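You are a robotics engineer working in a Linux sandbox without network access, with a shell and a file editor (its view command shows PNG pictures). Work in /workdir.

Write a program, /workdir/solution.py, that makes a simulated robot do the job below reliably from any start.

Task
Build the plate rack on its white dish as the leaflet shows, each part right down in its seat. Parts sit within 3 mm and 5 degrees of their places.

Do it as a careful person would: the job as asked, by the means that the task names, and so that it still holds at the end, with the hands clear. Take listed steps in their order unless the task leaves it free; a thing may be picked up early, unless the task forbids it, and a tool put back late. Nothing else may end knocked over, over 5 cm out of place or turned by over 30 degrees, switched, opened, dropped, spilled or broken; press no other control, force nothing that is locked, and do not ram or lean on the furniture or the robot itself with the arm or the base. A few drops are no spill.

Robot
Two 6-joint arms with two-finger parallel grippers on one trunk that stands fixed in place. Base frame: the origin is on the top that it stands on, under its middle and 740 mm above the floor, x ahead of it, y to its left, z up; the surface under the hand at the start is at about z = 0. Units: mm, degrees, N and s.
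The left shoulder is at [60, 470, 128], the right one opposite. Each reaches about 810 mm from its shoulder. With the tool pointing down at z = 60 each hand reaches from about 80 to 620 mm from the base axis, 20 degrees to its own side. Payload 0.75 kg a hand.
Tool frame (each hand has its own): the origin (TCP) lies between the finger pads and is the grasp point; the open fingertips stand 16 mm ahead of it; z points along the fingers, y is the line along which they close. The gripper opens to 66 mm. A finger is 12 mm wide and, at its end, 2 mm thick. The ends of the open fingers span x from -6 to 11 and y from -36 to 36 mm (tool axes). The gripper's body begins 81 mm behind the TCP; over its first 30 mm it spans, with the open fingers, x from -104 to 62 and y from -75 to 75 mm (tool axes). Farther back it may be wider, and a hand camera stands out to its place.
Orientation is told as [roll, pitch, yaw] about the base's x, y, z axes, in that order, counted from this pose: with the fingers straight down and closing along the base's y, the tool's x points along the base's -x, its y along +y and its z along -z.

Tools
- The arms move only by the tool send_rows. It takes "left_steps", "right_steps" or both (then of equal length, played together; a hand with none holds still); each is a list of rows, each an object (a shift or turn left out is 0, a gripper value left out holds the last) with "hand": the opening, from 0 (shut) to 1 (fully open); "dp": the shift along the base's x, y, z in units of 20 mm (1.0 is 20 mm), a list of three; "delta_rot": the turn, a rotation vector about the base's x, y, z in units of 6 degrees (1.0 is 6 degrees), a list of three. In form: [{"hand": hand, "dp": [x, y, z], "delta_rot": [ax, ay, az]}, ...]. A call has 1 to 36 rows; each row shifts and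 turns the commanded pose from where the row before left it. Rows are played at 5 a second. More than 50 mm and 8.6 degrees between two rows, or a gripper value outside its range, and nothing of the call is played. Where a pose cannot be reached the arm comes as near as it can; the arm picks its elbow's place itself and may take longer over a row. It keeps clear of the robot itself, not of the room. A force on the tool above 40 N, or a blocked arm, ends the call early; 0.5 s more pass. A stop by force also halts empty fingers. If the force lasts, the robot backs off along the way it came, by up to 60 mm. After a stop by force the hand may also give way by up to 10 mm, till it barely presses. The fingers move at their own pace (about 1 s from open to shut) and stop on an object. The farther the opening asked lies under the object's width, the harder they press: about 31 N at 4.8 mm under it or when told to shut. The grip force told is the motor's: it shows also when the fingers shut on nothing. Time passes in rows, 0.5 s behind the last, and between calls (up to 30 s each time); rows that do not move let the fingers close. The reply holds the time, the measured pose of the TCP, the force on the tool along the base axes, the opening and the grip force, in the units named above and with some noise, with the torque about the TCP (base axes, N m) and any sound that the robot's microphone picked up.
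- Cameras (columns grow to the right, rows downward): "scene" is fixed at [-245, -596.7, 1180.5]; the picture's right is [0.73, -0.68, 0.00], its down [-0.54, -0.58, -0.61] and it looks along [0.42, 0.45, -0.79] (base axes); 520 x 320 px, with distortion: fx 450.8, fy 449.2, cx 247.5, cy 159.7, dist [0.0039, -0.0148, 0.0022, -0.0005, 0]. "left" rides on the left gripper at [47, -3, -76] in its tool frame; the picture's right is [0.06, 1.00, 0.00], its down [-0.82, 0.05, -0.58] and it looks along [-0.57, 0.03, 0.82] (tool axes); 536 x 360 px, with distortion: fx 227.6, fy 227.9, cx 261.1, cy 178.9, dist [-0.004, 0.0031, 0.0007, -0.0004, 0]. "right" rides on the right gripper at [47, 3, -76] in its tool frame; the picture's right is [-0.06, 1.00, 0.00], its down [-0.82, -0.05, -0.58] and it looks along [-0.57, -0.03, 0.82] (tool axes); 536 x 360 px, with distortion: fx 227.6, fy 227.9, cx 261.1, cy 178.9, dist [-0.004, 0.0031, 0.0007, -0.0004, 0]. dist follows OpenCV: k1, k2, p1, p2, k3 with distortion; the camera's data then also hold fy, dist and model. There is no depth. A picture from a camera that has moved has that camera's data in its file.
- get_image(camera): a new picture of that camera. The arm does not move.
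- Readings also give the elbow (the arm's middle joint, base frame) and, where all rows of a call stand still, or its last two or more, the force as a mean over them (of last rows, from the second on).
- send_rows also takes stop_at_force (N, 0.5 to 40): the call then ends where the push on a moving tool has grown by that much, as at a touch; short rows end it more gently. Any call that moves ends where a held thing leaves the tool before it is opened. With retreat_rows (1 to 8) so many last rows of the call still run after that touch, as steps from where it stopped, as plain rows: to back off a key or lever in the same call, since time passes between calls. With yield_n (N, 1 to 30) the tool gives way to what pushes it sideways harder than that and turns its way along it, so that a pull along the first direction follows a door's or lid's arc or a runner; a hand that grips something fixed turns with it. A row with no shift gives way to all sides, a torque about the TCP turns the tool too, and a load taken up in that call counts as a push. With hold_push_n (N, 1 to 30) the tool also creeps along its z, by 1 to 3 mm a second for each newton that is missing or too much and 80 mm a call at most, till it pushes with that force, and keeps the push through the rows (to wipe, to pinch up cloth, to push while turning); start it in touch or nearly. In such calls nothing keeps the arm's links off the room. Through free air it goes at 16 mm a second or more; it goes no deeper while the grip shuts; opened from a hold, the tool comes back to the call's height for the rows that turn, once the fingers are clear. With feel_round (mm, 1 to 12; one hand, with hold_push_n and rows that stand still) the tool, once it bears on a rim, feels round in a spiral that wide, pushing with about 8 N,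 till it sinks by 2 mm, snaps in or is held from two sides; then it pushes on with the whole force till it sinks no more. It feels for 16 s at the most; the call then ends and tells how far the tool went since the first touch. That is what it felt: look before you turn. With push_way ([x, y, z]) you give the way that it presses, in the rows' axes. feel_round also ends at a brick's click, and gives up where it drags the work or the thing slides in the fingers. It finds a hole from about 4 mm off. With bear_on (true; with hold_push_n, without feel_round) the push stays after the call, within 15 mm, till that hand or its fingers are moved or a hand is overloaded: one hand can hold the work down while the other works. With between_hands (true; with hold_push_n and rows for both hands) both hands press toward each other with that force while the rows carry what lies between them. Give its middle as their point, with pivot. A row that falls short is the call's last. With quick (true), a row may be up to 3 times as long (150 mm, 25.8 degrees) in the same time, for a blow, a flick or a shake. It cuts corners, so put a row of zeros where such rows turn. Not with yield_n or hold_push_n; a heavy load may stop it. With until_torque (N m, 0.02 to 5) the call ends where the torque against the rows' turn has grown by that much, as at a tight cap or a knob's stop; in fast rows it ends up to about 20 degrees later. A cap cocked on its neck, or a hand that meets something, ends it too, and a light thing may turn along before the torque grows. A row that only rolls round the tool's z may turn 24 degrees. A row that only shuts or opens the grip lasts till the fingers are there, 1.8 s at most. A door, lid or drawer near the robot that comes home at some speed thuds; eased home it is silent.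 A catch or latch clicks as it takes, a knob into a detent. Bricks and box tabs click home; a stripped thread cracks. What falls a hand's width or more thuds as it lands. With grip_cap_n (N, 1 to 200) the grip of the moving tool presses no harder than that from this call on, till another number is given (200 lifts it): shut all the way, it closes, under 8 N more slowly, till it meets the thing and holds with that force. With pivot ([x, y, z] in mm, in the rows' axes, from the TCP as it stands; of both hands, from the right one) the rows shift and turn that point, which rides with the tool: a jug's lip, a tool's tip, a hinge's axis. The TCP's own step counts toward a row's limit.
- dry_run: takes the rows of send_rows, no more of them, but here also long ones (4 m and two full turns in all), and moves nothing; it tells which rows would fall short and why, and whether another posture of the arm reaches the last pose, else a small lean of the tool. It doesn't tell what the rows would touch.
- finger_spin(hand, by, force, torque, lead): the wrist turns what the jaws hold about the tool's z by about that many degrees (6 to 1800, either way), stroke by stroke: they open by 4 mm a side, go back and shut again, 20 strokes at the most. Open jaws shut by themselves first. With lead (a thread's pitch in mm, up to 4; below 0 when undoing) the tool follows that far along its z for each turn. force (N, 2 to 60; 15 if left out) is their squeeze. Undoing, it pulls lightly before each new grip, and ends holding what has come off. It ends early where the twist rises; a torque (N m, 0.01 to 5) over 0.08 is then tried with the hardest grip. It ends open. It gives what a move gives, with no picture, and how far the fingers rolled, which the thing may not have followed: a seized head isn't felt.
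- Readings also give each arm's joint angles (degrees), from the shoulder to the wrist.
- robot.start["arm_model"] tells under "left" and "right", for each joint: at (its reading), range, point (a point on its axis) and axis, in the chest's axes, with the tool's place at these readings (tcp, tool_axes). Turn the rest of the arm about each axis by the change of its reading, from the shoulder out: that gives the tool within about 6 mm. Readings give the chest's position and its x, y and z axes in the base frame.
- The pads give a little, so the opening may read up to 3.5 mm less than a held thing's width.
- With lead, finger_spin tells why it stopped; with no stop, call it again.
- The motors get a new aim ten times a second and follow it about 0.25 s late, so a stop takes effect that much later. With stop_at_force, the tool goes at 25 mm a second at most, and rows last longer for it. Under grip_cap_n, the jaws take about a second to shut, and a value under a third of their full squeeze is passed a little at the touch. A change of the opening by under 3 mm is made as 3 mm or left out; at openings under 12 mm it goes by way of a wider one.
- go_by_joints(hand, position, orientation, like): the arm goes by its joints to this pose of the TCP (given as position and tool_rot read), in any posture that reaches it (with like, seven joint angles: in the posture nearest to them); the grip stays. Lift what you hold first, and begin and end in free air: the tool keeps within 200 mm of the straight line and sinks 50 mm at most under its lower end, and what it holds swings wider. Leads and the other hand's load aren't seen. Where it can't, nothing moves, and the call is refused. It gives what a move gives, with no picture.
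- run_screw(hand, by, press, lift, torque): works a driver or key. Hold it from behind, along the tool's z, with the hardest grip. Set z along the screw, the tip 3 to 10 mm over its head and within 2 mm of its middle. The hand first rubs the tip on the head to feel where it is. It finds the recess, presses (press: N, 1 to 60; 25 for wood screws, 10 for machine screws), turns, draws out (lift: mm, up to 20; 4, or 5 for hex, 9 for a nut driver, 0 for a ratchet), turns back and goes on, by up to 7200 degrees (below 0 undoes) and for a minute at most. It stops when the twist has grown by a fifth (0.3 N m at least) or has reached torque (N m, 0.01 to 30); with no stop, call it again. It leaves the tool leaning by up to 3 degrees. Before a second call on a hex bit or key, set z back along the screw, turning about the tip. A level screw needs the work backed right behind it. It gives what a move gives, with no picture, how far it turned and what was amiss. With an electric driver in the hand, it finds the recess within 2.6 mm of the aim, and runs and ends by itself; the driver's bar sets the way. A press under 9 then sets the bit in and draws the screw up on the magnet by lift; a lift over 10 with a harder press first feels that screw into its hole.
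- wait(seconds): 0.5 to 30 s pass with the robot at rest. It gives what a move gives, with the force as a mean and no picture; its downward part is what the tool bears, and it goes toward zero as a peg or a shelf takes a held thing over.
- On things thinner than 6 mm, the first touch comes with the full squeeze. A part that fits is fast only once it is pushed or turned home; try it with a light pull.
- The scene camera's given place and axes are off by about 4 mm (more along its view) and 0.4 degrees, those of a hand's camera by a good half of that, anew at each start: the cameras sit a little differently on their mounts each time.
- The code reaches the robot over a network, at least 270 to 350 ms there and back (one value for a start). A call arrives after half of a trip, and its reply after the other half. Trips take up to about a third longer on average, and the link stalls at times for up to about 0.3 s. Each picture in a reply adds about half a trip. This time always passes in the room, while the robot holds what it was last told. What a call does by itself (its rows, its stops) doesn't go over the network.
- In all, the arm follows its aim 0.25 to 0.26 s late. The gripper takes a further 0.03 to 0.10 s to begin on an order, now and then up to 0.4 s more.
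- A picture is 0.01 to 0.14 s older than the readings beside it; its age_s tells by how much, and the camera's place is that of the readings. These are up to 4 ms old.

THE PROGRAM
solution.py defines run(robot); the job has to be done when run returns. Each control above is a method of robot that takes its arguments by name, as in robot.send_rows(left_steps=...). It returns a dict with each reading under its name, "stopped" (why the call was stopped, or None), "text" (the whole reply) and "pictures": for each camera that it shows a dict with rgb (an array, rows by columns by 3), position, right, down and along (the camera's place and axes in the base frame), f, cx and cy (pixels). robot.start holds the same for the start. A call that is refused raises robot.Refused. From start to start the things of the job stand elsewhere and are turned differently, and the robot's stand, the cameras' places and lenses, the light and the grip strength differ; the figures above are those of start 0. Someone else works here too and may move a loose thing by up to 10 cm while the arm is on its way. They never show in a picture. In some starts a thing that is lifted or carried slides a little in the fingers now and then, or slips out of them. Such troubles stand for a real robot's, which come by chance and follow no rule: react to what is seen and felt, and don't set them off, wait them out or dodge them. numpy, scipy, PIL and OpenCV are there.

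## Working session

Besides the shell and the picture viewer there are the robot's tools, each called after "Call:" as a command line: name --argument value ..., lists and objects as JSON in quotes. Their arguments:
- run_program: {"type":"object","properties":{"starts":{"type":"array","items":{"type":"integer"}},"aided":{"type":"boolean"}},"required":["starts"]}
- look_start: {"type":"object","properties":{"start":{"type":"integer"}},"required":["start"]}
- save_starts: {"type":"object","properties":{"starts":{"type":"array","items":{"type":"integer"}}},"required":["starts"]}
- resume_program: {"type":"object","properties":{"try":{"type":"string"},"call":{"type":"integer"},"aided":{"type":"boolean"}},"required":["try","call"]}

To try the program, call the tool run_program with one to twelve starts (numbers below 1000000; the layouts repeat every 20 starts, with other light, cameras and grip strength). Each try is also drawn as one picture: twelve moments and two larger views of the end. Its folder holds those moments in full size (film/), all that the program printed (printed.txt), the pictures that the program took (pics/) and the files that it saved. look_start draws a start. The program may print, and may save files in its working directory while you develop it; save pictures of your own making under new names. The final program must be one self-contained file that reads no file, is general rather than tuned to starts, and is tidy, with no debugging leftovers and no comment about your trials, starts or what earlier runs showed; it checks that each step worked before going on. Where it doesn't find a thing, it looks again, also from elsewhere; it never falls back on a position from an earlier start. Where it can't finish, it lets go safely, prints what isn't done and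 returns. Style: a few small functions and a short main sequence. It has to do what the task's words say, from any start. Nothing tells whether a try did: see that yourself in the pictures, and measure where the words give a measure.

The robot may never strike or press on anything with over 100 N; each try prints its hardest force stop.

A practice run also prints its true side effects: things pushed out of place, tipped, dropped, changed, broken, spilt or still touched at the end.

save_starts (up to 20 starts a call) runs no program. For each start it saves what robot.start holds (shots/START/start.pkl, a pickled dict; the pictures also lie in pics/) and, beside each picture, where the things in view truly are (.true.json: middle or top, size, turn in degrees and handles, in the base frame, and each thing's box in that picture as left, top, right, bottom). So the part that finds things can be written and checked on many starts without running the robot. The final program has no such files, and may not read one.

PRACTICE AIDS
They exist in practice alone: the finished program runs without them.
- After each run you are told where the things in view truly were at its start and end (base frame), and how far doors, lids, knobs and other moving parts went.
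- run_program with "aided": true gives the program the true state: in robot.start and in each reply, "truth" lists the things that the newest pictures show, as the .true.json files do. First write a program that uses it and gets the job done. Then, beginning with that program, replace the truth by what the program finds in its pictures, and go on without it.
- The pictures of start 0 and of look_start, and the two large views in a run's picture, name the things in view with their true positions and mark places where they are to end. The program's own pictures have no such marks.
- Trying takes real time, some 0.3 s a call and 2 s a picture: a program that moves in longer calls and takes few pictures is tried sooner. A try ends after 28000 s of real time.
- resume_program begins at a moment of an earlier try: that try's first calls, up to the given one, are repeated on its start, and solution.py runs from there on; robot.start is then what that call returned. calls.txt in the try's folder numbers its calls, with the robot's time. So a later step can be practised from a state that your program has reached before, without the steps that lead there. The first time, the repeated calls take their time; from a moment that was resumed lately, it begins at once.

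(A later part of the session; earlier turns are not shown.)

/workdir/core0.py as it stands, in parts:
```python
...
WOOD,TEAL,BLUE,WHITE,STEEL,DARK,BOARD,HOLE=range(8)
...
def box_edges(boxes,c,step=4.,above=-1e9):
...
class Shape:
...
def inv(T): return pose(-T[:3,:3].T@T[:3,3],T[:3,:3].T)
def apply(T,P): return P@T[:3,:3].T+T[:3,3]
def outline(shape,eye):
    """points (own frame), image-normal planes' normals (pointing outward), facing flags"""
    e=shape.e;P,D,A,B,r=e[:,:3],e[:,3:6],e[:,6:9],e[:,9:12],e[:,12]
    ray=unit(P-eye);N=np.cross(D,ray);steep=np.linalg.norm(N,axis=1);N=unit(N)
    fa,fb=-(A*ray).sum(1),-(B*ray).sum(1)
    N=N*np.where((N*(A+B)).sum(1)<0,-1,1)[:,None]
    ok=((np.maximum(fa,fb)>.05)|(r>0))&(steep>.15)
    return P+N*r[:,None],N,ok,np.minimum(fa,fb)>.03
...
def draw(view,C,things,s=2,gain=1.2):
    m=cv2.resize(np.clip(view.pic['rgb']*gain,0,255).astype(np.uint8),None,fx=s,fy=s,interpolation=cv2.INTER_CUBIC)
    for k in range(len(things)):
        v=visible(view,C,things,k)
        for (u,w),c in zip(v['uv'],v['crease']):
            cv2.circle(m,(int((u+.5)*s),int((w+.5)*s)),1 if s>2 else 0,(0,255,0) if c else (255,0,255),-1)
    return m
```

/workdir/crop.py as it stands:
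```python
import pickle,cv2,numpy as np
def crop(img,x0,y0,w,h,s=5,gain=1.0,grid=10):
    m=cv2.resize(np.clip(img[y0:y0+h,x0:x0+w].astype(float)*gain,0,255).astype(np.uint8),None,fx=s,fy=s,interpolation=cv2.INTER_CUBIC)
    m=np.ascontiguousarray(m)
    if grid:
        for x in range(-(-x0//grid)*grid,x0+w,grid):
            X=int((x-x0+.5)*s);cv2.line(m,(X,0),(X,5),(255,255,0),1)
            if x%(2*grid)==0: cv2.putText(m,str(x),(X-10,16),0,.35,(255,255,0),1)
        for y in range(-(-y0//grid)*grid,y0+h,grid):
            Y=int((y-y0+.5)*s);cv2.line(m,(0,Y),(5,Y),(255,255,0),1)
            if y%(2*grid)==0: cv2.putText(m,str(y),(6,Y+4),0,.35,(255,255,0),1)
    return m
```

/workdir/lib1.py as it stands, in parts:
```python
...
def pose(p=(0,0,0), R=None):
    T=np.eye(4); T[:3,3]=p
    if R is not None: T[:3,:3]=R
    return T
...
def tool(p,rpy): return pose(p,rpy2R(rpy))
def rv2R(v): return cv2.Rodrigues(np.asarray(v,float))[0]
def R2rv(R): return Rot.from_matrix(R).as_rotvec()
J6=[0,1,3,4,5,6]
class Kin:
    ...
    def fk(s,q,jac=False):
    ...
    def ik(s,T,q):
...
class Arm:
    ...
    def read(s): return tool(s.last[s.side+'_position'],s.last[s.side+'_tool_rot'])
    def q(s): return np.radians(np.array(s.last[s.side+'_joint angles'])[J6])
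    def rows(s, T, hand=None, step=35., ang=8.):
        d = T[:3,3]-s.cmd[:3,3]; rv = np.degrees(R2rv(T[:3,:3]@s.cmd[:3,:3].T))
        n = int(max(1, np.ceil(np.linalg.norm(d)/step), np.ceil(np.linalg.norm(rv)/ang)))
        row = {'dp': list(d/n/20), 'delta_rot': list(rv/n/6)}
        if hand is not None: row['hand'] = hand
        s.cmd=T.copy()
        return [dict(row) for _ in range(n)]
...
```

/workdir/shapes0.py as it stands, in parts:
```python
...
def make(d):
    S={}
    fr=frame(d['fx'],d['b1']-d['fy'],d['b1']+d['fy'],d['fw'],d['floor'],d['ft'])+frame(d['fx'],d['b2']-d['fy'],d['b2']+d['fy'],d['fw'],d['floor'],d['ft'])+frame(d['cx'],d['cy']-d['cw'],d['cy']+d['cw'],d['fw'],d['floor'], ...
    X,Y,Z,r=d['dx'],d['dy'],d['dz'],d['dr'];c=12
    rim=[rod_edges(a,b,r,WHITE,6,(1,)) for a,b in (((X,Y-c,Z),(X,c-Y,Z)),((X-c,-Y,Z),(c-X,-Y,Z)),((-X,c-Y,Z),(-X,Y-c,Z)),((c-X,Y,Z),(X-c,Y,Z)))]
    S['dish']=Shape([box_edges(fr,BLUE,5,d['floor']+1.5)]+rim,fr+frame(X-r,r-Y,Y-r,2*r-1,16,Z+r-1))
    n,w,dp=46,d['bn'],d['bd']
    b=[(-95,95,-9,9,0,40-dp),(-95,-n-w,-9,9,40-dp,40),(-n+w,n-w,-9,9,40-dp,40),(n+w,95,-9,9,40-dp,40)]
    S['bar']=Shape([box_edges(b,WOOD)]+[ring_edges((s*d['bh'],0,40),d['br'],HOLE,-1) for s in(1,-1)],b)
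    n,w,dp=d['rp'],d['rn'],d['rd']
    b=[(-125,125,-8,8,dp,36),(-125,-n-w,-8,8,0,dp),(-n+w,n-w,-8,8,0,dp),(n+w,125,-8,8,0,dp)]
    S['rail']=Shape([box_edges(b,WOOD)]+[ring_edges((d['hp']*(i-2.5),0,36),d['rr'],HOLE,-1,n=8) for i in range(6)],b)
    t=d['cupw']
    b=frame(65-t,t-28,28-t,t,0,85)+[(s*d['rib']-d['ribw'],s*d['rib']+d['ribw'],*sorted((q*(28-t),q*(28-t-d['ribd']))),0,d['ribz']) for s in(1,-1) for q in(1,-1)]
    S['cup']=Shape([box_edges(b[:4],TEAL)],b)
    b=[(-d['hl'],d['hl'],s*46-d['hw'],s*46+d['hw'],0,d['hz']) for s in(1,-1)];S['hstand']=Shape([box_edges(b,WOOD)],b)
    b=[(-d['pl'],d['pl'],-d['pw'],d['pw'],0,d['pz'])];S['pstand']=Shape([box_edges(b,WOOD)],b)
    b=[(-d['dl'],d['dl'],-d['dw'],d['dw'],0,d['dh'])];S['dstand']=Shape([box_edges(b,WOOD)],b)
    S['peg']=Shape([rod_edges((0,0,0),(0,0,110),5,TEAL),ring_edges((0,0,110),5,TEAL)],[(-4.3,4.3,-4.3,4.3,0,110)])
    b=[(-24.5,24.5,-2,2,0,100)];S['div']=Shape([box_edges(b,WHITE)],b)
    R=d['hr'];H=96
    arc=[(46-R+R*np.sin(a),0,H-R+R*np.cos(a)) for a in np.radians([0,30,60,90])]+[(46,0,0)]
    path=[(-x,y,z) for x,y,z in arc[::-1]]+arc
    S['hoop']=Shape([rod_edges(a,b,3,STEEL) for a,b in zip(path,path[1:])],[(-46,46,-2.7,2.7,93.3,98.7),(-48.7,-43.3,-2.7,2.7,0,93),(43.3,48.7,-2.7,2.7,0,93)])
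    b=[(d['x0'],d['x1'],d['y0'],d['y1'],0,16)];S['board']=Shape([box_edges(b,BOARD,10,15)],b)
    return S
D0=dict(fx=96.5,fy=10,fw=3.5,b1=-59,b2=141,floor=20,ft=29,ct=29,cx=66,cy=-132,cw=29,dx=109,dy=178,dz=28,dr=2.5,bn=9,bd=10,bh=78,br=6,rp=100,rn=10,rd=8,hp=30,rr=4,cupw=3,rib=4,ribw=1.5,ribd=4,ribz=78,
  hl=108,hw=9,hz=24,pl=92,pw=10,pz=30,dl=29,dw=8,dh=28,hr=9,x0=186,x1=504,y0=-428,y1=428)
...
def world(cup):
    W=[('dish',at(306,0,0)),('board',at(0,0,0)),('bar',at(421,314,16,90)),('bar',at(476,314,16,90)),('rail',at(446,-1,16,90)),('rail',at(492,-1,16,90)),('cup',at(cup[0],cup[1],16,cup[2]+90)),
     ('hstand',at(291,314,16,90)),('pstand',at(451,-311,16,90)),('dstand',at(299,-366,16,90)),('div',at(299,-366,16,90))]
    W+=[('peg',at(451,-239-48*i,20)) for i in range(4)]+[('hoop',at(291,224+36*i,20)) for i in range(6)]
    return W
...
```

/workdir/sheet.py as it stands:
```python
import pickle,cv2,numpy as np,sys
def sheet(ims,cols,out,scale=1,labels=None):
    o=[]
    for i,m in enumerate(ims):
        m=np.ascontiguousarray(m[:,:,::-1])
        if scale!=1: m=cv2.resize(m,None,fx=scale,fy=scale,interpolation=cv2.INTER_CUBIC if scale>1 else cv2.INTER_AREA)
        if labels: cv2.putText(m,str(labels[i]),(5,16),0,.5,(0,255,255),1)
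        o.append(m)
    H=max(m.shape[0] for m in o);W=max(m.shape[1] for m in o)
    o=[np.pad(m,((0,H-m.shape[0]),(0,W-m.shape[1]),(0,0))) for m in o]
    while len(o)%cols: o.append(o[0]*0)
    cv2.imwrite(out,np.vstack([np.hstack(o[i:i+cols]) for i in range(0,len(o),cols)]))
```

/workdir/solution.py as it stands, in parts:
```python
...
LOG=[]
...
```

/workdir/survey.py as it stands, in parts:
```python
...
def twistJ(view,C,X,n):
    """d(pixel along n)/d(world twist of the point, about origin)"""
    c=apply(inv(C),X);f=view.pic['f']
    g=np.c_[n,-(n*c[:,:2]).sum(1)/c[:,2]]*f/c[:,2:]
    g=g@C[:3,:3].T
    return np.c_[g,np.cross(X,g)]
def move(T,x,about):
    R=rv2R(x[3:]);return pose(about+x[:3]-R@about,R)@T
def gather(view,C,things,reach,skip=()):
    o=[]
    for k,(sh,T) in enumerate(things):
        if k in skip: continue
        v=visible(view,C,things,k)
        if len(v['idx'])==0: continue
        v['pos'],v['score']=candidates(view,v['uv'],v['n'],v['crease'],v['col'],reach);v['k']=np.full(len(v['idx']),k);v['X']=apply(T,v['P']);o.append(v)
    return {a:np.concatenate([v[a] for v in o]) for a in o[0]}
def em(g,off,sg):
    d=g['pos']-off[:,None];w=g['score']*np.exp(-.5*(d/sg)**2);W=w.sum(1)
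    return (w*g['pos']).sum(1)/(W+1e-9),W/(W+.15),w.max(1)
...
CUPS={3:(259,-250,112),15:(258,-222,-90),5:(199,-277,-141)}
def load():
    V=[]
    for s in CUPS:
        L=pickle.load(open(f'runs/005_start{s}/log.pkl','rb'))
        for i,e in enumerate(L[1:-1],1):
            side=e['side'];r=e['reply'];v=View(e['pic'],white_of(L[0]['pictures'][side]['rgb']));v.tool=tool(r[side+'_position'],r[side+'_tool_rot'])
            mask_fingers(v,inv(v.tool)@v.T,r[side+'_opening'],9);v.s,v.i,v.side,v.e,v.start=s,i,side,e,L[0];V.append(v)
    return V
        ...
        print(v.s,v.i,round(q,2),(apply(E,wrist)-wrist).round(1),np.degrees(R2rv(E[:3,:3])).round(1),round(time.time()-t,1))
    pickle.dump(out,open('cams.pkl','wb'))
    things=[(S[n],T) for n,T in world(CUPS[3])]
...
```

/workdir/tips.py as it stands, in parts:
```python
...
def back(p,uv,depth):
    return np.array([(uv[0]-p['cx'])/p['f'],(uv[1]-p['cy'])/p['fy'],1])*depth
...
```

View /workdir/v/a.png

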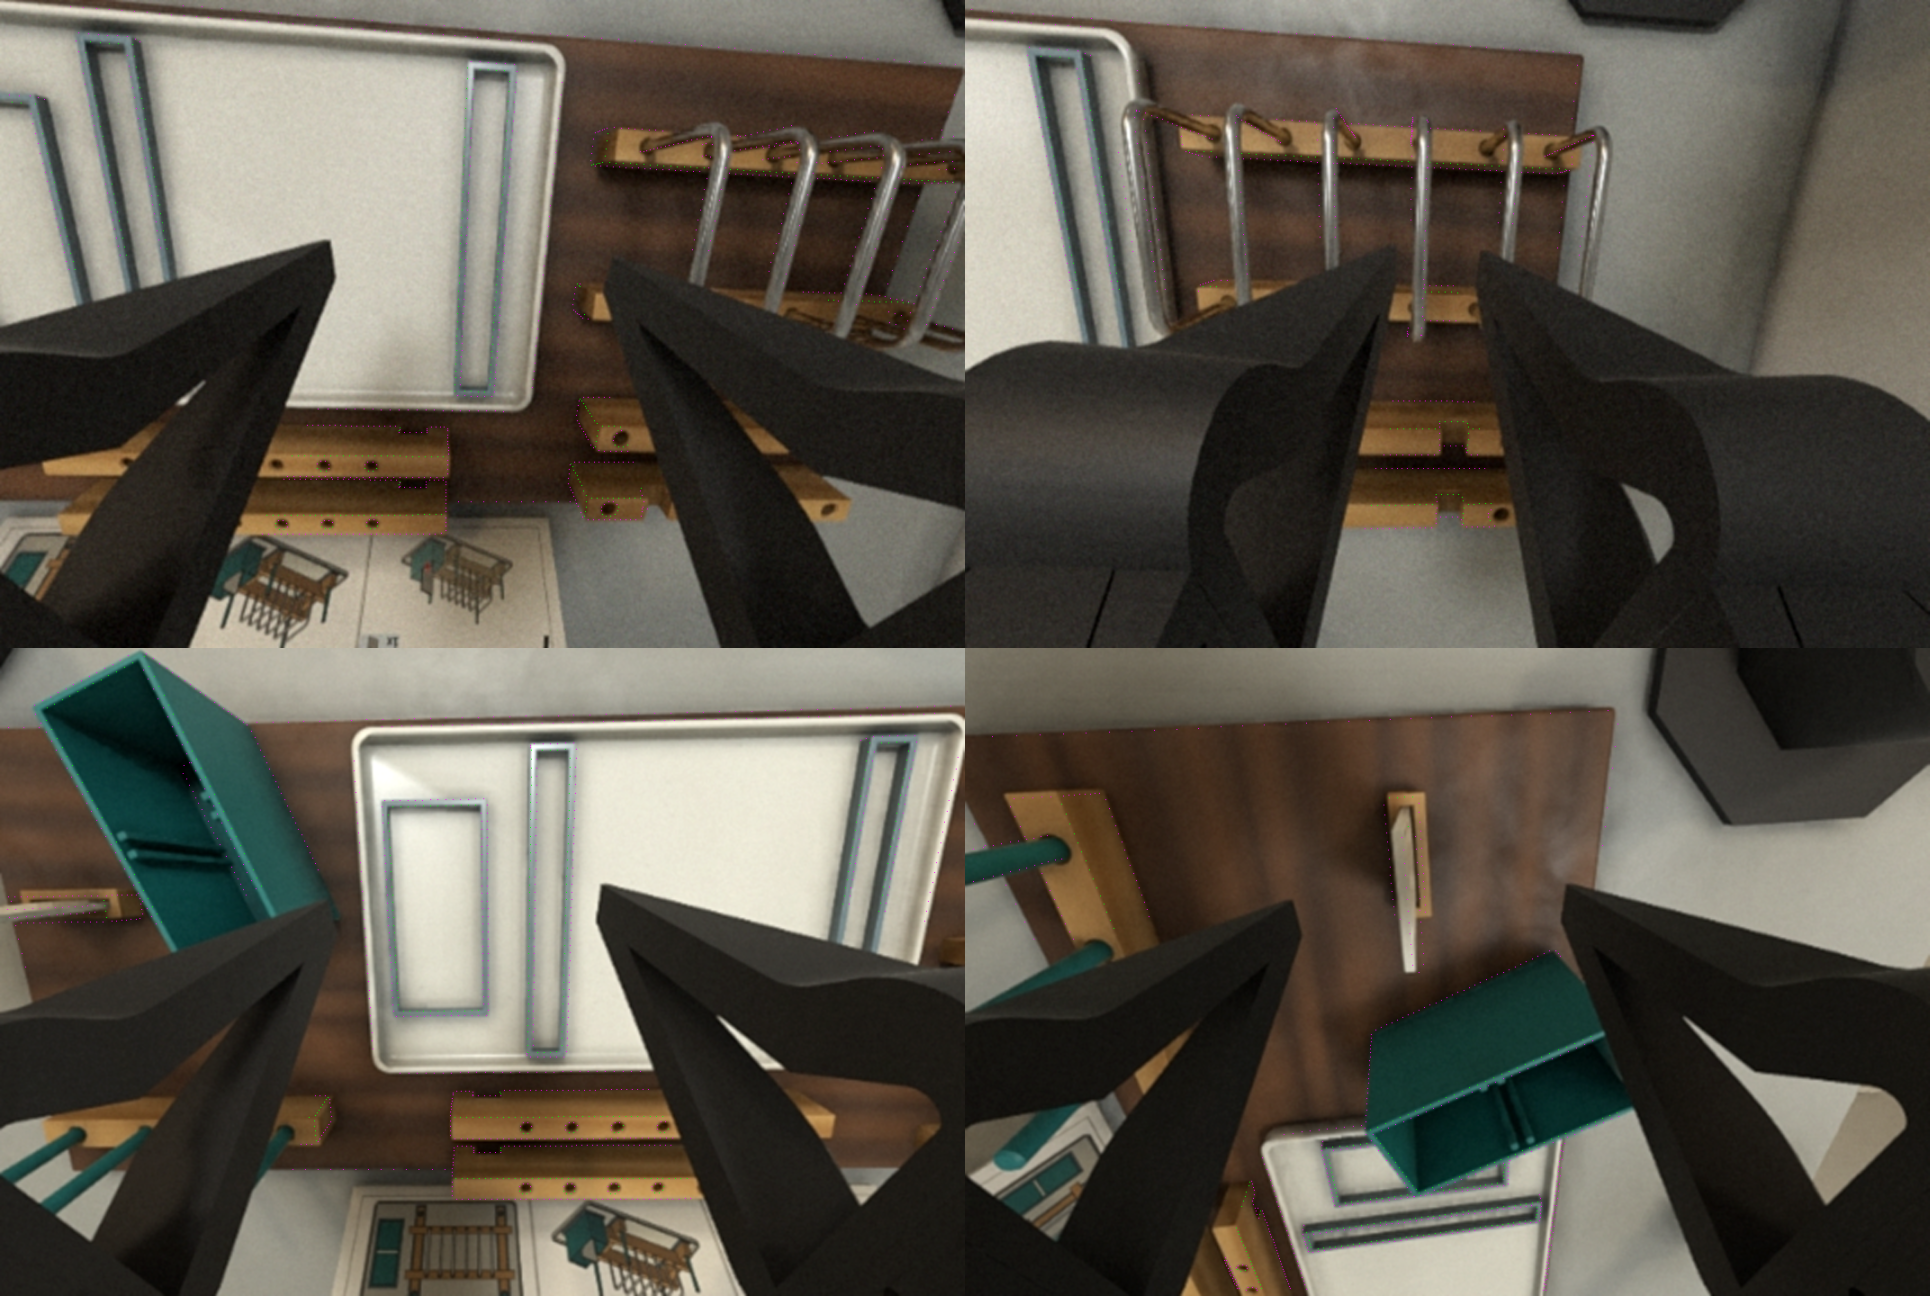

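```bash
cd /workdir; cat > ba.py <<'EOF'
from survey import *
V=load();cams=pickle.load(open('cams.pkl','rb'))
D={k:v+.0013*(i+1)/10 for i,(k,v) in enumerate(D0.items())};keys=list(D);nd=len(keys)
Ws={s:world(CUPS[s]) for s in CUPS};nW=len(Ws[3])
oid=lambda s,k:(nW+list(CUPS).index(s) if k==6 else k)
n=nd+6*(nW+3)
prior=np.r_[np.full(nd,3.),np.tile(np.r_[.5,.5,.03,np.radians([.02,.02,.4])],nW+3)]
prior[nd:nd+12]=1e-3;prior[nd]=3
for k,(nm,_) in enumerate(Ws[3]):
    if nm in('div','peg','hoop'): prior[nd+6*k+2:nd+6*k+5]=[.3,.03,.03]
tot=np.zeros(n)
for it,(reach,sg) in enumerate([(8,3),(6,2.5),(5,2),(4,1.5),(4,1.2),(3,1),(3,.8),(3,.8),(3,.7),(3,.7)]):
    S=make(D);Sd=[make({**D,k:D[k]+1e-5}) for k in keys]
    dep={nm:[j for j in range(nd) if Sd[j][nm].e.shape==S[nm].e.shape and abs(Sd[j][nm].e-S[nm].e).max()>1e-7] for nm in S}
    H=np.diag(1/prior**2);b=-tot/prior**2;back=[];res={}
    for v in V:
        W=Ws[v.s];things=[(S[nm],T) for nm,T in W];C=cams[v.s,v.i]
        g=gather(v,C,things,reach);Jt=twistJ(v,C,g['X'],g['n']);t,w,q=em(g,0*Jt[:,0],sg)
        Jc=-Jt.copy();Jc[:,3:]-=np.cross(C[:3,3],Jc[:,:3]);J=np.zeros((len(t),n))
        for k,(nm,T) in enumerate(W):
            m=g['k']==k
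            if not m.any(): continue
            o=nd+6*oid(v.s,k);J[m,o:o+3]=Jt[m,:3];J[m,o+3:o+6]=Jt[m,3:]-np.cross(T[:3,3],Jt[m,:3])
            eye=apply(inv(T),C[:3,3]);P0=outline(S[nm],eye)[0]
            for j in dep[nm]:
                dP=(outline(Sd[j][nm],eye)[0]-P0)[g['idx'][m]]/1e-5;J[m,j]=((dP@T[:3,:3].T)*Jt[m,:3]).sum(1)
            res.setdefault(nm,[]).append(np.c_[t[m],w[m],q[m],g['crease'][m],g['P'][m],g['col'][m]])
        w=w*np.where(g['col']==STEEL,.2,1)
        Hcc=Jc.T@(Jc*w[:,None])+np.diag(1/np.r_[5,5,5,.03,.03,.03]**2);Hcp=(Jc*w[:,None]).T@J;bc=Jc.T@(w*t);Ki=np.linalg.inv(Hcc)
        H+=J.T@(J*w[:,None])-Hcp.T@Ki@Hcp;b+=J.T@(w*t)-Hcp.T@Ki@bc;back.append((Ki,Hcp,bc))
    x=np.linalg.solve(H,b)*1.3;tot+=x
    for v,(Ki,Hcp,bc) in zip(V,back):
        C=cams[v.s,v.i];cams[v.s,v.i]=move(C,Ki@(bc*1.3-Hcp@x),C[:3,3])
    for j,k in enumerate(keys): D[k]+=x[j]
    for s in Ws: Ws[s]=[(nm,move(T,x[nd+6*oid(s,k):][:6],T[:3,3])) for k,(nm,T) in enumerate(Ws[s])]
    print(it,abs(x[:nd]).max().round(2),end='; ',flush=True)
print({k:round(float(v),2) for k,v in D.items()})
for nm,T in Ws[3]: print(nm,T[:3,3].round(1),Rot.from_matrix(T[:3,:3]).as_euler('xyz',degrees=True).round(1),end=' | ')
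print()
for nm,r in res.items():
    r=np.vstack(r)
    for c in np.unique(r[:,7]):
      for cr in(0,1):
        m=(r[:,3]==cr)&(r[:,7]==c)
        if m.any(): print(nm,int(c),'crease' if cr else 'silh',m.sum(),'bias %.2f rms %.2f q %.2f'%(np.average(r[m,0],weights=r[m,1]),np.average(r[m,0]**2,weights=r[m,1])**.5,r[m,2].mean()))
pickle.dump((D,Ws,cams),open('ba.pkl','wb'))
EOF
time python ba.py
```

```text
0 6.04; 1 5.39; 2 4.54; 3 4.4; 4 5.25; 5 5.57; 6 5.24; 7 5.16; 8 5.01; 9 4.96; {'fx': 96.34, 'fy': 9.77, 'fw': 3.75, 'b1': -60.92, 'b2': 139.59, 'floor': 20.0, 'ft': 30.29, 'ct': 30.19, 'cx': 66.06, 'cy': -133.21, 'cw': 28.85, 'dx': 108.06, 'dy': 176.94, 'dz': 27.18, 'dr': 3.65, 'bn': 8.52, 'bd': 14.59, 'bh': 80.28, 'br': 5.14, 'rp': 100.25, 'rn': 9.56, 'rd': 10.36, 'hp': 30.06, 'rr': 3.42, 'cupw': 2.72, 'rib': 4.0, 'ribw': 1.5, 'ribd': 4.0, 'ribz': 78.0, 'hl': 107.33, 'hw': 8.17, 'hz': 31.27, 'pl': 95.12, 'pw': 10.11, 'pz': 30.82, 'dl': 31.01, 'dw': 8.95, 'dh': 19.37, 'hr': 9.73, 'x0': 185.49, 'x1': 506.61, 'y0': -432.53, 'y1': 430.4}
dish [305.6   0.    0. ] [0.1 0.1 0.1] | board [ 0. -0. -0.] [0.2 0.2 0.1] | bar [421.9 315.6  16. ] [-0.   0.  89.9] | bar [477.3 315.8  16. ] [-0.  -0.  89.8] | rail [446.7  -0.9  16. ] [-0.1 -0.  90. ] | rail [492.8  -0.9  16. ] [-0.  -0.  89.9] | cup [ 258.8 -250.9   16. ] [  -0.    -0.  -158.2] | hstand [290.4 316.2  16. ] [-0.  0. 90.] | pstand [ 452.  -311.9   16. ] [-0. -0. 90.] | dstand [ 296.2 -367.3   16. ] [-0.  -0.  90.1] | div [ 296.4 -367.3   15.9] [ 3.2  0.  90.1] | peg [ 451.7 -239.2   19.4] [ 0.3  0.  -0. ] | peg [ 451.9 -287.5   19.2] [ 0.2 -0.1 -0. ] | peg [ 451.7 -335.8   19. ] [ 0.2  0.1 -0. ] | peg [ 451.8 -384.    19. ] [ 0.1  0.1 -0. ] | hoop [290.6 224.4  20.8] [-0.4  0.1  0.1] | hoop [291.  260.1  20.8] [-0.5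 -0.2  0.1] | hoop [290.7 296.1  20.8] [-0.6 -0.1  0.2] | hoop [290.7 333.1  20.5] [-0.3 -0.2  0.4] | hoop [290.7 368.3  20.2] [-1.2 -0.1  0.2] | hoop [290.9 404.4  20. ] [-1.5 -0.3  0.3] | 
dish 2 silh 13055 bias -0.02 rms 0.41 q 0.36
dish 2 crease 11153 bias 0.03 rms 0.38 q 0.47
board 6 silh 2984 bias 0.01 rms 0.30 q 0.56
board 6 crease 30 bias -0.23 rms 0.74 q 0.13
bar 0 silh 5896 bias 0.06 rms 0.41 q 0.40
bar 0 crease 2496 bias 0.11 rms 0.40 q 0.47
bar 7 silh 470 bias -0.09 rms 0.38 q 0.64
bar 7 crease 443 bias 0.17 rms 0.49 q 0.44
rail 0 silh 10864 bias 0.13 rms 0.38 q 0.38
rail 0 crease 4989 bias 0.01 rms 0.26 q 0.53
rail 7 silh 1659 bias -0.23 rms 0.41 q 0.64
rail 7 crease 1558 bias 0.38 rms 0.66 q 0.33
hstand 0 silh 5063 bias 0.00 rms 0.40 q 0.33
hstand 0 crease 2510 bias 0.07 rms 0.42 q 0.41
hoop 4 silh 7667 bias -0.07 rms 0.55 q 0.26
cup 1 silh 3619 bias -0.04 rms 0.37 q 0.37
cup 1 crease 1493 bias 0.03 rms 0.26 q 0.60
pstand 0 silh 2234 bias -0.07 rms 0.35 q 0.42
pstand 0 crease 1228 bias 0.06 rms 0.34 q 0.39
peg 1 silh 1900 bias -0.14 rms 0.32 q 0.53
peg 1 crease 263 bias 0.07 rms 0.43 q 0.25
dstand 0 silh 820 bias -0.07 rms 0.40 q 0.26
dstand 0 crease 399 bias 0.13 rms 0.37 q 0.31
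div 3 silh 641 bias -0.14 rms 0.34 q 0.44
div 3 crease 375 bias -0.05 rms 0.41 q 0.28
real	1m28.475s
user	2m27.382s
sys	0m1.907s
```

```bash
cd /workdir; python - <<'EOF'
import re
s=open('shapes0.py').read()
s=s.replace("(s*d['bh'],0,40)","(s*d['bh'],0,40-d['bz'])").replace("(d['hp']*(i-2.5),0,36)","(d['hp']*(i-2.5),0,36-d['rz'])")
s=s.replace("S['cup']=Shape([box_edges(b[:4],TEAL)],b)","S['cup']=Shape([box_edges(b[:4],TEAL),box_edges(b[4:],TEAL,1.5,d['ribz']-.2)],b)")
s=s.replace("def at(","""D0.update(fx=96,fy=9.8,fw=3.7,b1=-60.5,b2=139.5,ft=30,ct=30,cx=65.9,cy=-133,cw=28.8,dx=108,dy=176.5,dz=27.2,dr=3.6,bn=8.5,bd=14.6,bh=80,br=5.2,rn=9.5,rd=10.3,rr=3.4,cupw=2.7,hl=107,hw=8.1,hz=31,pl=95,pz=30.5,dl=30,dw=8,dh=24,hr=10,x0=185.7,x1=506,y0=-431,y1=429,bz=1,rz=1,ribz=79,ribd=3.5)
def at(""").replace("at(306,0,0)","at(305.6,0,0)").replace("at(299,-366,16,90)),('div',at(299,-366,16,90))","at(296.3,-366,16,90)),('div',at(296.3,-366,16,90,3))")
open('shapes0.py','w').write(s)
s=open('ba.py').read()
s=s.replace("tot=np.zeros(n)","""tot=np.zeros(n)
for k in('rp','hp','bh'): prior[keys.index(k)]=1e-3
prior[nd+6*2:nd+6*6]=np.tile(np.r_[.1,.1,.01,np.radians([.005,.005,.05])],4);prior[nd+3:nd+5]=1e-5;prior[nd+9:nd+12]=1e-5;prior[nd+1]=1e-3""").replace("D={k:v+.0013*(i+1)/10","D={k:v+.0001*(i+1)/10").replace("print(it,abs(x[:nd]).max().round(2),","print(it,keys[abs(x[:nd]).argmax()],abs(x[:nd]).max().round(2),").replace("cams=pickle.load(open('cams.pkl','rb'))","cams=pickle.load(open('ba.pkl','rb'))[2]").replace("(8,3),(6,2.5),(5,2),","(5,2),(5,2),")
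s=s.replace("dP=(outline(Sd[j][nm],eye)[0]-P0)[g['idx'][m]]/1e-5;","dP=(outline(Sd[j][nm],eye)[0]-P0)[g['idx'][m]]/1e-5;dP[abs(dP).max(1)>10]=0;")
open('ba.py','w').write(s)
EOF
export OMP_NUM_THREADS=1; time python ba.py | head -3; cat > show1.py <<'EOF'
from survey import *
from crop import crop
V=load();D,Ws,cams=pickle.load(open('ba.pkl','rb'));S=make(D)
def z(s,i,x0,y0,w=130,h=90,k=6,gain=1.4):
    v=[v for v in V if (v.s,v.i)==(s,i)][0];m=draw(v,cams[s,i],[(S[n],T) for n,T in Ws[s]],k,gain);return m[y0*k:(y0+h)*k,x0*k:(x0+w)*k]
sheet([z(3,37,210,110,gain=2.5),z(3,35,180,75),z(3,20,0,90,gain=2),z(3,13,230,0)],2,'v/a.png')
EOF
python show1.py
```

```text
0 dr 4.24; 1 dr 5.51; 2 dz 3.08; 3 dz 0.64; 4 rz 0.91; 5 rz 1.39; 6 dr 0.94; 7 ribz 0.81; 8 dr 5.22; {'fx': 96.29, 'fy': 9.75, 'fw': 3.74, 'b1': -61.06, 'b2': 139.14, 'floor': 20.0, 'ft': 30.09, 'ct': 29.94, 'cx': 66.04, 'cy': -133.29, 'cw': 28.84, 'dx': 107.15, 'dy': 175.83, 'dz': 26.0, 'dr': 4.8, 'bn': 8.36, 'bd': 14.59, 'bh': 80.0, 'br': 5.1, 'rp': 100.0, 'rn': 9.59, 'rd': 10.34, 'hp': 30.0, 'rr': 3.46, 'cupw': 2.75, 'rib': 4.5, 'ribw': 1.76, 'ribd': 4.56, 'ribz': 82.88, 'hl': 106.95, 'hw': 8.2, 'hz': 30.88, 'pl': 94.98, 'pw': 10.09, 'pz': 31.06, 'dl': 30.98, 'dw': 8.89, 'dh': 19.81, 'hr': 10.21, 'x0': 185.48, 'x1': 504.7, 'y0': -431.22, 'y1': 429.3, 'bz': 0.64, 'rz': 1.69}
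dish [305.1  -0.   -0. ] [0. 0. 0.] | board [-0.  0. -0.] [0. 0. 0.] | bar [421.2 314.5  16. ] [ 0.   0.  89.9] | bar [476.3 314.5  16. ] [-0.  -0.  89.9] | rail [445.9  -1.2  16. ] [-0. -0. 90.] | rail [491.9  -1.1  16. ] [-0. -0. 90.] | cup [ 257.9 -250.8   16. ] [  -0.    -0.  -158.2] | hstand [289.9 315.3  16. ] [-0.  0. 90.] | pstand [ 451.1 -312.    16.1] [-0. -0. 90.] | dstand [ 295.2 -367.2   16. ] [-0.  0. 90.] | div [ 295.3 -367.1   16. ] [ 3.2 -0.  90. ] | peg [ 450.9 -239.3   19.5] [ 0.2 -0.  -0. ] | peg [ 451.2 -287.6   19.4] [ 0.2 -0.2 -0. ] | peg [ 451.  -335.9   19.2] [ 0.1 -0.  -0. ] | peg [ 450.9 -383.7   19.3] [ 0.1  0.  -0. ] | hoop [290.3 224.7  20.4] [ 0.2 -0.1  0.1] | hoop [290.8 260.3  20.6] [ 0.1 -0.5  0.2] | hoop [290.6 296.   20.5] [-0.2 -0.3  0.1] | hoop [290.5 332.8  20.3] [ 0.1 -0.5  0.3] | hoop [290.5 368.3  20.3] [-0.6 -0.4  0.1] | hoop [290.9 404.1  19.8] [-0.8 -0.7  0.2] | 
dish 2 silh 13083 bias -0.01 rms 0.41 q 0.37
real	1m19.757s
user	1m18.303s
sys	0m1.558s
```

View /workdir/v/a.png

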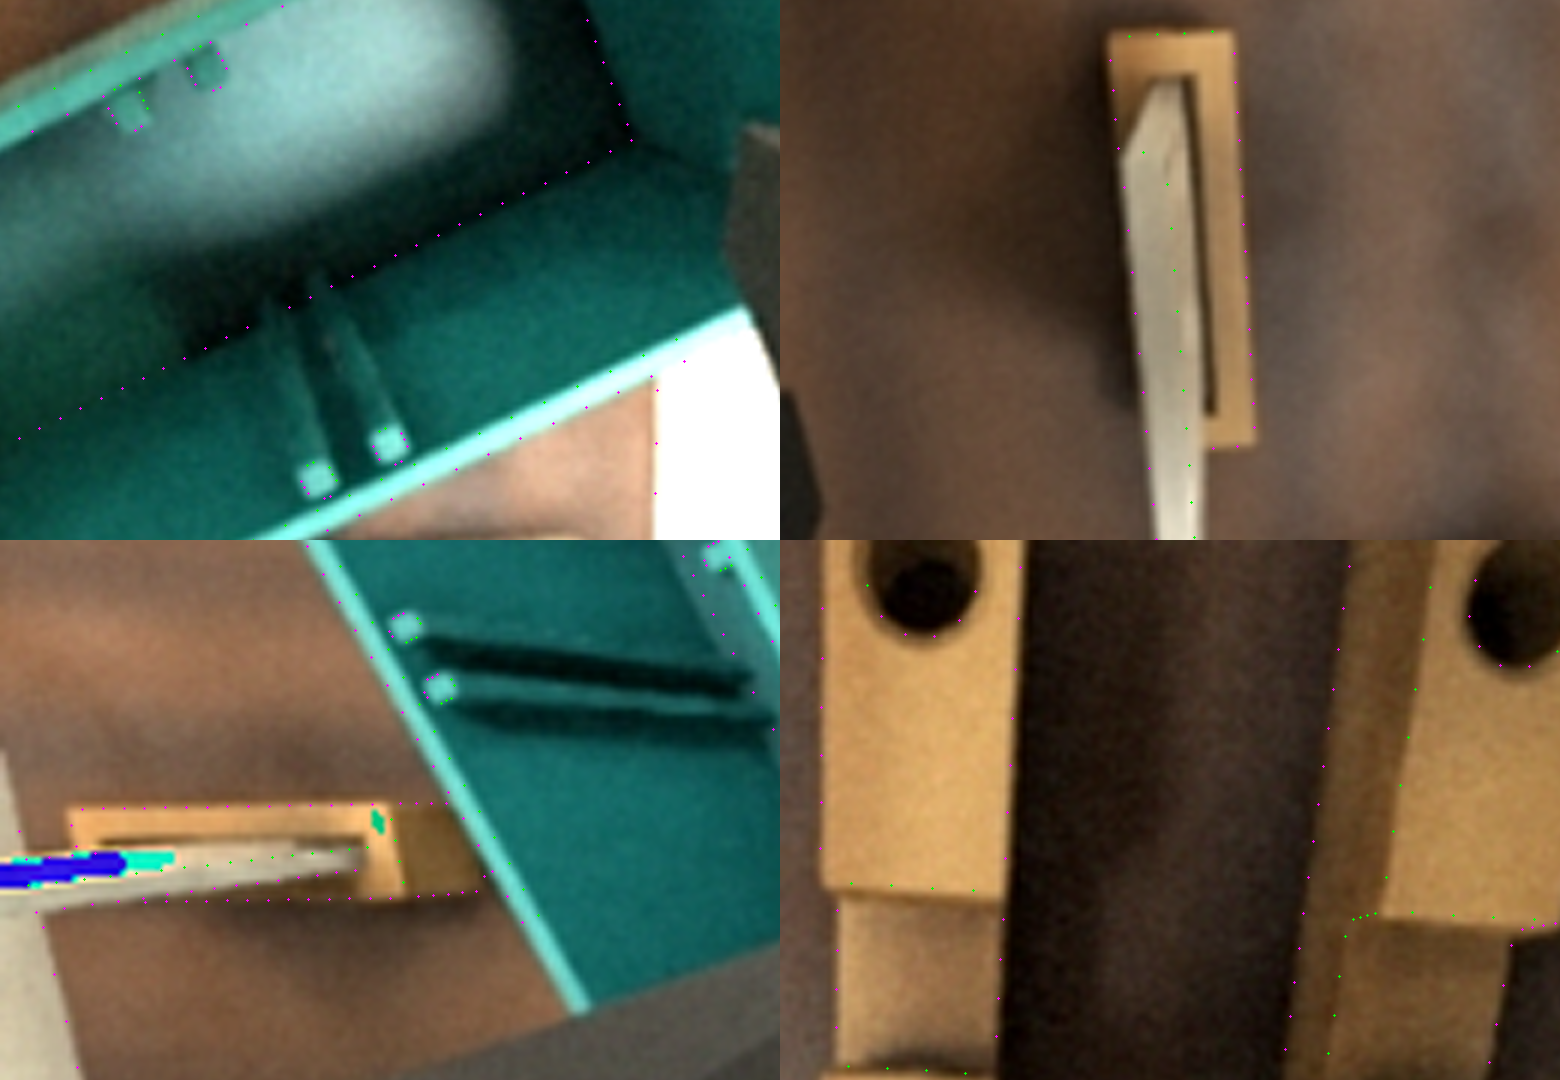

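```bash
cd /workdir
cat > err.py <<'EOF'
from survey import *
V=load();D,Ws,cams=pickle.load(open('ba.pkl','rb'))
np.set_printoptions(suppress=True,linewidth=200,precision=2)
def skew(p): return np.array([[0,-p[2],p[1]],[p[2],0,-p[0]],[-p[1],p[0],0]])
def feats(v,kin):
    r=v.e['reply'];q=np.radians(np.array(r[v.side+'_joint angles'])[J6]);q,_=kin.ik(v.tool,q);T,J,P=kin.fk(q,True);qc,_=kin.ik(v.e['cmd'],q)
    A=J[3:].T
    # gravity torque: masses at elbow, wrist, hand
    pts=[(P[1]+P[2])/2,(P[2]+P[4])/2,apply(T,np.array([0,0,-110.]))];ms=[.8,.8,.9];first=[1,2,5]
    tau=np.zeros(6)
    for p,m,f in zip(pts,ms,first):
        for j in range(f+1): tau[j]+=A[j]@np.cross(p-P[j],[0,0,-9.81*m])/1000
    return q,qc,T,J,P,tau
for s in CUPS:
  for side in('left','right'):
    vs=[v for v in V if v.s==s and v.side==side];kin=Kin(vs[0].start,side)
    F=[feats(v,kin) for v in vs];Y=[];B={k:[] for k in('off','mt','mr','grav','lash','gain','base')}
    for v,(q,qc,T,J,P,tau) in zip(vs,F):
        C=cams[v.s,v.i];E=C@inv(v.T);p=apply(v.tool,np.array([0,0,50.]))
        Y.append(np.r_[apply(E,p)-p,R2rv(E[:3,:3])])
        Jp=J.copy();Jp[:3]+=np.cross(J[3:].T,p-T[:3,3]).T
        B['off'].append(Jp*np.radians(1));R=T[:3,:3]
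        B['mt'].append(np.vstack([R,0*R]));B['mr'].append(np.vstack([-skew(p-v.T[:3,3])@R,R])*np.radians(.1))
        B['grav'].append((Jp*tau)[:,1:5]*np.radians(1));B['lash'].append(Jp*np.clip((qc-q)/np.radians(.2),-1,1)*np.radians(1));B['gain'].append(Jp*(q-kin.q0)*np.radians(1))
        B['base'].append(np.block([[np.eye(3),-skew(p-P[0])*np.radians(1)],[0*R,np.eye(3)*np.radians(1)]]))
    Y=np.array(Y);Wt=np.array([1,1,1,200,200,200.])
    for use in (['off','mt','mr'],['off','mt','mr','grav'],['off','mt','mr','grav','lash'],['off','mt','mr','grav','gain'],['off','mt','mr','grav','base'],['off','mt','mr','grav','lash','gain','base']):
        M=np.concatenate([np.array(B[k]) for k in use],2);A=(M*Wt[:,None]).reshape(-1,M.shape[2]);x=np.linalg.solve(A.T@A+np.eye(A.shape[1])*.05,A.T@(Y*Wt).ravel())
        r=Y-M@x;print(s,side,use[3:],'rms',r[:,:3].std(0),np.degrees(r[:,3:]).std(0), x if len(use) in(4,) or use[-1]=='lash' else '')
EOF
python err.py
```

```text
3 left [] rms [1.09 0.59 0.53] [0.17 0.21 0.06] 
3 left ['grav'] rms [1.1  0.55 0.49] [0.17 0.22 0.06] [ 0.47  0.76 -0.46 -1.91  0.51 -0.01  2.91 -0.63  1.36 -1.96 -2.66  0.22 -0.02 -0.02 -0.32 -0.1 ]
3 left ['grav', 'lash'] rms [0.84 0.55 0.46] [0.17 0.25 0.07] [ 0.49  0.72 -0.65 -1.86  0.53  0.01  3.1  -0.13  1.43 -2.83 -2.63  0.13 -0.    0.01 -0.35 -0.17  0.03 -0.01  0.07 -0.02 -0.07 -0.03]
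3 left ['grav', 'gain'] rms [0.67 0.36 0.61] [0.17 0.21 0.08] 
3 left ['grav', 'base'] rms [0.94 0.46 0.45] [0.17 0.17 0.06] 
3 left ['grav', 'lash', 'gain', 'base'] rms [0.59 0.35 0.5 ] [0.16 0.18 0.07] 
3 right [] rms [1.44 1.63 1.4 ] [0.32 0.23 0.1 ] 
3 right ['grav'] rms [1.24 1.63 1.06] [0.39 0.23 0.08] [-1.52  1.44 -1.35  2.13  3.82 -3.3   2.09 -0.43 -0.69 -1.06  1.42 -0.2  -0.09 -0.11 -0.76  0.23]
3 right ['grav', 'lash'] rms [1.11 1.74 0.92] [0.33 0.2  0.09] [-1.51  1.35 -1.68  2.04  3.84 -3.3   1.97 -0.13 -0.69 -2.32  1.24 -0.22 -0.07 -0.01 -0.75  0.02 -0.05  0.01  0.11  0.01  0.26 -0.13]
3 right ['grav', 'gain'] rms [1.1  1.58 1.03] [0.38 0.22 0.1 ] 
3 right ['grav', 'base'] rms [0.4  0.29 0.33] [0.09 0.1  0.06] 
3 right ['grav', 'lash', 'gain', 'base'] rms [0.19 0.26 0.21] [0.08 0.08 0.06] 
15 left [] rms [1.45 1.35 1.75] [0.19 0.22 0.09] 
15 left ['grav'] rms [1.33 1.38 0.93] [0.26 0.25 0.08] [-0.56 -1.33  3.46  2.19 -1.32 -0.74  2.9   1.9  -3.71  1.56 -2.82 -0.16  0.13 -0.65  0.25  0.22]
15 left ['grav', 'lash'] rms [1.27 1.37 0.88] [0.22 0.26 0.08] [-0.55 -1.32  3.34  2.27 -1.39 -0.73  3.09  2.11 -4.2   1.04 -3.55 -0.18  0.14 -0.6   0.09  0.32  0.03 -0.01  0.04  0.07 -0.1   0.12]
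15 left ['grav', 'gain'] rms [0.93 0.8  0.9 ] [0.26 0.27 0.2 ] 
15 left ['grav', 'base'] rms [0.92 0.44 0.5 ] [0.16 0.19 0.06] 
15 left ['grav', 'lash', 'gain', 'base'] rms [0.63 0.38 0.55] [0.15 0.19 0.06] 
15 right [] rms [0.64 0.93 0.63] [0.08 0.14 0.05] 
15 right ['grav'] rms [0.48 0.92 0.38] [0.11 0.14 0.05] [ 0.84 -0.41  0.24 -1.49 -0.54 -1.16  1.41  0.45 -0.01 -1.82  0.1  -0.08  0.06 -0.02  0.34 -0.32]
15 right ['grav', 'lash'] rms [0.46 0.86 0.38] [0.1  0.14 0.06] [ 0.86 -0.44 -0.02 -1.46 -0.55 -1.16  1.13  0.44  0.01 -1.64 -0.17 -0.08  0.06  0.06  0.24 -0.3  -0.05  0.03  0.01  0.02 -0.04  0.  ]
15 right ['grav', 'gain'] rms [0.29 0.54 0.35] [0.1  0.14 0.11] 
15 right ['grav', 'base'] rms [0.39 0.36 0.31] [0.07 0.13 0.05] 
15 right ['grav', 'lash', 'gain', 'base'] rms [0.22 0.18 0.19] [0.07 0.12 0.06] 
5 left [] rms [1.13 0.81 1.04] [0.15 0.18 0.08] 
5 left ['grav'] rms [1.11 0.81 0.76] [0.16 0.19 0.08] [-1.   -0.46  2.48  2.54 -0.33 -2.71  1.58  2.48 -0.62 -1.21 -1.11 -0.15  0.05 -0.59  0.02  0.25]
5 left ['grav', 'lash'] rms [1.1  0.71 0.71] [0.16 0.2  0.09] [-0.99 -0.52  2.01  2.6  -0.31 -2.7   1.39  2.5  -0.67 -1.13 -1.82 -0.13  0.06 -0.45  0.    0.17 -0.01 -0.02  0.03  0.1  -0.01  0.05]
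5 left ['grav', 'gain'] rms [0.78 0.51 0.76] [0.18 0.19 0.14] 
5 left ['grav', 'base'] rms [0.91 0.44 0.43] [0.14 0.17 0.07] 
5 left ['grav', 'lash', 'gain', 'base'] rms [0.65 0.32 0.54] [0.14 0.16 0.08] 
5 right [] rms [0.87 1.55 1.28] [0.18 0.21 0.12] 
5 right ['grav'] rms [0.66 1.53 0.73] [0.28 0.22 0.08] [-0.28  1.67 -1.57 -1.36  2.74 -0.34 -0.14  0.15  2.07  2.06 -1.43 -0.05 -0.1   0.13 -1.01 -0.22]
5 right ['grav', 'lash'] rms [0.62 1.54 0.64] [0.24 0.22 0.09] [-0.3   1.67 -1.61 -1.41  2.73 -0.36 -0.15  0.52  2.2   1.28 -1.33 -0.09 -0.1   0.14 -0.95 -0.51 -0.01 -0.02 -0.02  0.01  0.13 -0.07]
5 right ['grav', 'gain'] rms [0.84 1.13 0.68] [0.29 0.23 0.11] 
5 right ['grav', 'base'] rms [0.48 0.31 0.29] [0.08 0.12 0.05] 
5 right ['grav', 'lash', 'gain', 'base'] rms [0.34 0.2  0.13] [0.08 0.12 0.07] 
```

```bash
cd /workdir; cat > lag.py <<'EOF'
from lib1 import *
np.set_printoptions(suppress=True,linewidth=200,precision=2)
for s in (3,15,5):
  L=pickle.load(open(f'runs/005_start{s}/log.pkl','rb'))
  for side in('left','right'):
    kin=Kin(L[0],side);prev=None;rows=[]
    for e in L[1:-1]:
        if e['side']!=side: continue
        r=e['reply'];q,_=kin.ik(tool(r[side+'_position'],r[side+'_tool_rot']),np.radians(np.array(r[side+'_joint angles'])[J6]));qc,_=kin.ik(e['cmd'],q)
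        if prev is not None:
            mid=pose(.9*e['cmd'][:3,3]+.1*prev[:3,3],rv2R(.1*R2rv(prev[:3,:3]@e['cmd'][:3,:3].T))@e['cmd'][:3,:3]);qm,_=kin.ik(mid,qc)
            rows.append(np.r_[np.degrees(qc-q),np.degrees(qc-qm)])
        prev=e['cmd']
    R=np.array(rows);o=[]
    for j in range(6):
        p,m=R[R[:,6+j]>.2,j],R[R[:,6+j]<-.2,j];o.append('%.2f±%.2f/%.2f±%.2f'%(p.mean(),p.std(),m.mean(),m.std()))
    print(s,side,'  '.join(o))
    if s==3 and side=='left': print(R)
EOF
python lag.py
```

```text
3 left 0.21±0.37/-0.01±0.24  0.68±0.35/-0.59±0.59  0.25±0.71/-1.14±0.54  0.22±0.38/-0.52±0.45  0.26±0.69/-0.26±0.72  -0.02±0.30/-0.15±0.40
[[-0.11  0.87 -1.46  0.12  0.42 -0.26  0.56  0.98 -0.77 -0.33 -0.61  0.45]
 [-0.5  -0.15 -1.23  0.06  0.44 -0.42 -0.07 -0.69  1.87 -1.24 -2.06  0.2 ]
 [-0.45  0.85 -1.24  0.37  0.56 -0.23  1.08  0.48 -0.78  0.    0.29  1.08]
 [-0.26 -0.98 -0.4   0.64  0.12 -0.56 -0.63  0.03  0.54  2.9  -2.65 -2.51]
 [ 0.33  0.9  -1.41 -0.36  0.62 -0.24 -1.08  0.7  -0.33 -0.92  3.89 -2.76]
 [ 0.26  1.04 -2.02 -0.7   0.79 -0.18  0.84  1.51 -3.44 -0.65  1.57 -1.8 ]
 [ 0.69 -1.55  0.69 -1.14 -0.82  0.36  0.57 -1.08  2.43 -2.8  -1.87 -2.56]
 [-0.31 -0.97 -0.23  0.46  0.41 -0.1  -0.91 -1.76  2.34  2.01 -2.49  7.88]
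 [-0.35  0.62 -1.39  0.44  0.81 -0.62 -0.73  1.03 -0.69  1.52 -2.29 -1.32]
 [ 0.1  -0.82 -0.8  -0.2   0.69 -0.15 -0.58 -0.38 -0.32 -1.67  3.05 -0.76]
 [ 0.19 -0.09 -0.98 -0.41  0.8  -0.46 -1.25  0.21  0.17 -0.35  0.29 -1.32]
 [ 0.6  -1.17  0.82 -1.14 -1.56  0.64  0.07 -2.22  3.83 -0.52 -4.51 -8.21]
 [ 0.19 -1.03 -0.22 -0.92 -0.64  0.54 -0.56 -0.06 -0.99  0.07  1.73  2.23]
 [ 0.28 -0.24  0.51 -0.1  -0.77  0.02  0.21 -1.98  2.21  1.94 -0.49  6.24]
 [ 0.03  0.49  0.21 -0.36 -1.14 -0.5  -3.81 -1.04  2.2   2.6  -1.13 -4.94]
 [ 0.64  0.59 -0.59 -0.4  -0.41  0.32  2.83  1.27 -1.15 -0.38 -1.25  2.69]
 [ 0.44 -0.72  1.25 -1.06 -0.97  0.2   2.15 -0.59  0.65 -4.24  1.11 -5.91]
 [-0.04 -0.21  0.6  -0.07 -0.32 -0.04  0.86 -1.42  0.24  0.12 -0.99  8.78]]
3 right 0.45±0.39/0.15±0.23  0.77±0.24/-0.88±0.53  0.47±0.82/-1.20±0.63  -0.13±0.32/-0.69±0.52  0.20±0.33/-0.44±1.03  -0.01±0.14/0.06±0.51
15 left 0.31±0.41/0.26±0.30  0.44±0.55/-0.82±0.73  0.48±1.01/-0.68±0.74  -0.02±0.33/-0.68±0.40  -0.20±0.71/-0.48±0.87  0.11±0.39/-0.02±0.40
15 right 0.34±0.42/0.20±0.35  0.53±0.58/-0.85±0.66  0.60±1.17/-0.62±0.80  -0.12±0.26/-0.73±0.54  -0.00±0.46/-0.88±1.11  -0.11±0.35/0.08±0.61
5 left 0.32±0.29/0.17±0.22  0.35±0.52/-0.92±0.57  0.57±0.60/-0.67±0.65  -0.06±0.39/-0.63±0.40  -0.17±0.58/-0.48±0.73  0.13±0.35/-0.02±0.39
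5 right 0.32±0.32/0.17±0.22  0.70±0.29/-0.87±0.33  0.24±0.80/-0.78±0.77  -0.02±0.21/-0.67±0.46  0.09±0.29/-0.49±0.92  0.19±0.28/0.11±0.42
```

```bash
cd /workdir; cat lib1.py > solution.py; cat >> solution.py <<'EOF'
def run(robot):
    A=[Arm(robot,'left'),Arm(robot,'right')];LOG=[];rng=np.random.default_rng(1)
    def send(rows):
        r=robot.send_rows(left_steps=rows[0],right_steps=rows[1])
        for a in A: a.last=r
    def qq(a): return a.kin.ik(a.read(),a.q())[0]
    for P in (([300,130,170],[0,-10,0]),([290,300,200],[-25,0,0])):
        T=[tool(P[0],P[1]),tool(np.array(P[0])*[1,-1,1],np.array(P[1])*[-1,1,-1])]
        R=[a.rows(t) for a,t in zip(A,T)];n=max(map(len,R));send([r+[{}]*(n-len(r)) for r in R])
        base=[a.kin.ik(a.cmd,a.q())[0] for a in A]
        seq=[.4,.8,1.2,1.6,2,2,1.6,1.2,.8,.4,0,-.4,-.8,-.8,0,1,2,0,-2,0]
        seq=[np.full(6,s)*[1,1,-1,1,1,1] for s in seq]+[rng.normal(size=6)*1.3 for _ in range(16)]
        for i,s in enumerate(seq):
            n=1+(i%3==2)*2
            send([a.rows(a.kin.fk(b+np.radians(s)),step=50)[:1] and None or None for a,b in []] or [[{'dp':list(np.array(r['dp'])*len(rr)/n),'delta_rot':list(np.array(r['delta_rot'])*len(rr)/n)}]*n for a,b in zip(A,base) for rr in [a.rows(a.kin.fk(b+np.radians(s)),step=50)] for r in rr[:1]])
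            LOG.append([(s,np.degrees(qq(a)-b),n) for a,b in zip(A,base)])
    pickle.dump(LOG,open('log.pkl','wb'))
EOF
```

```text
(no output)
```

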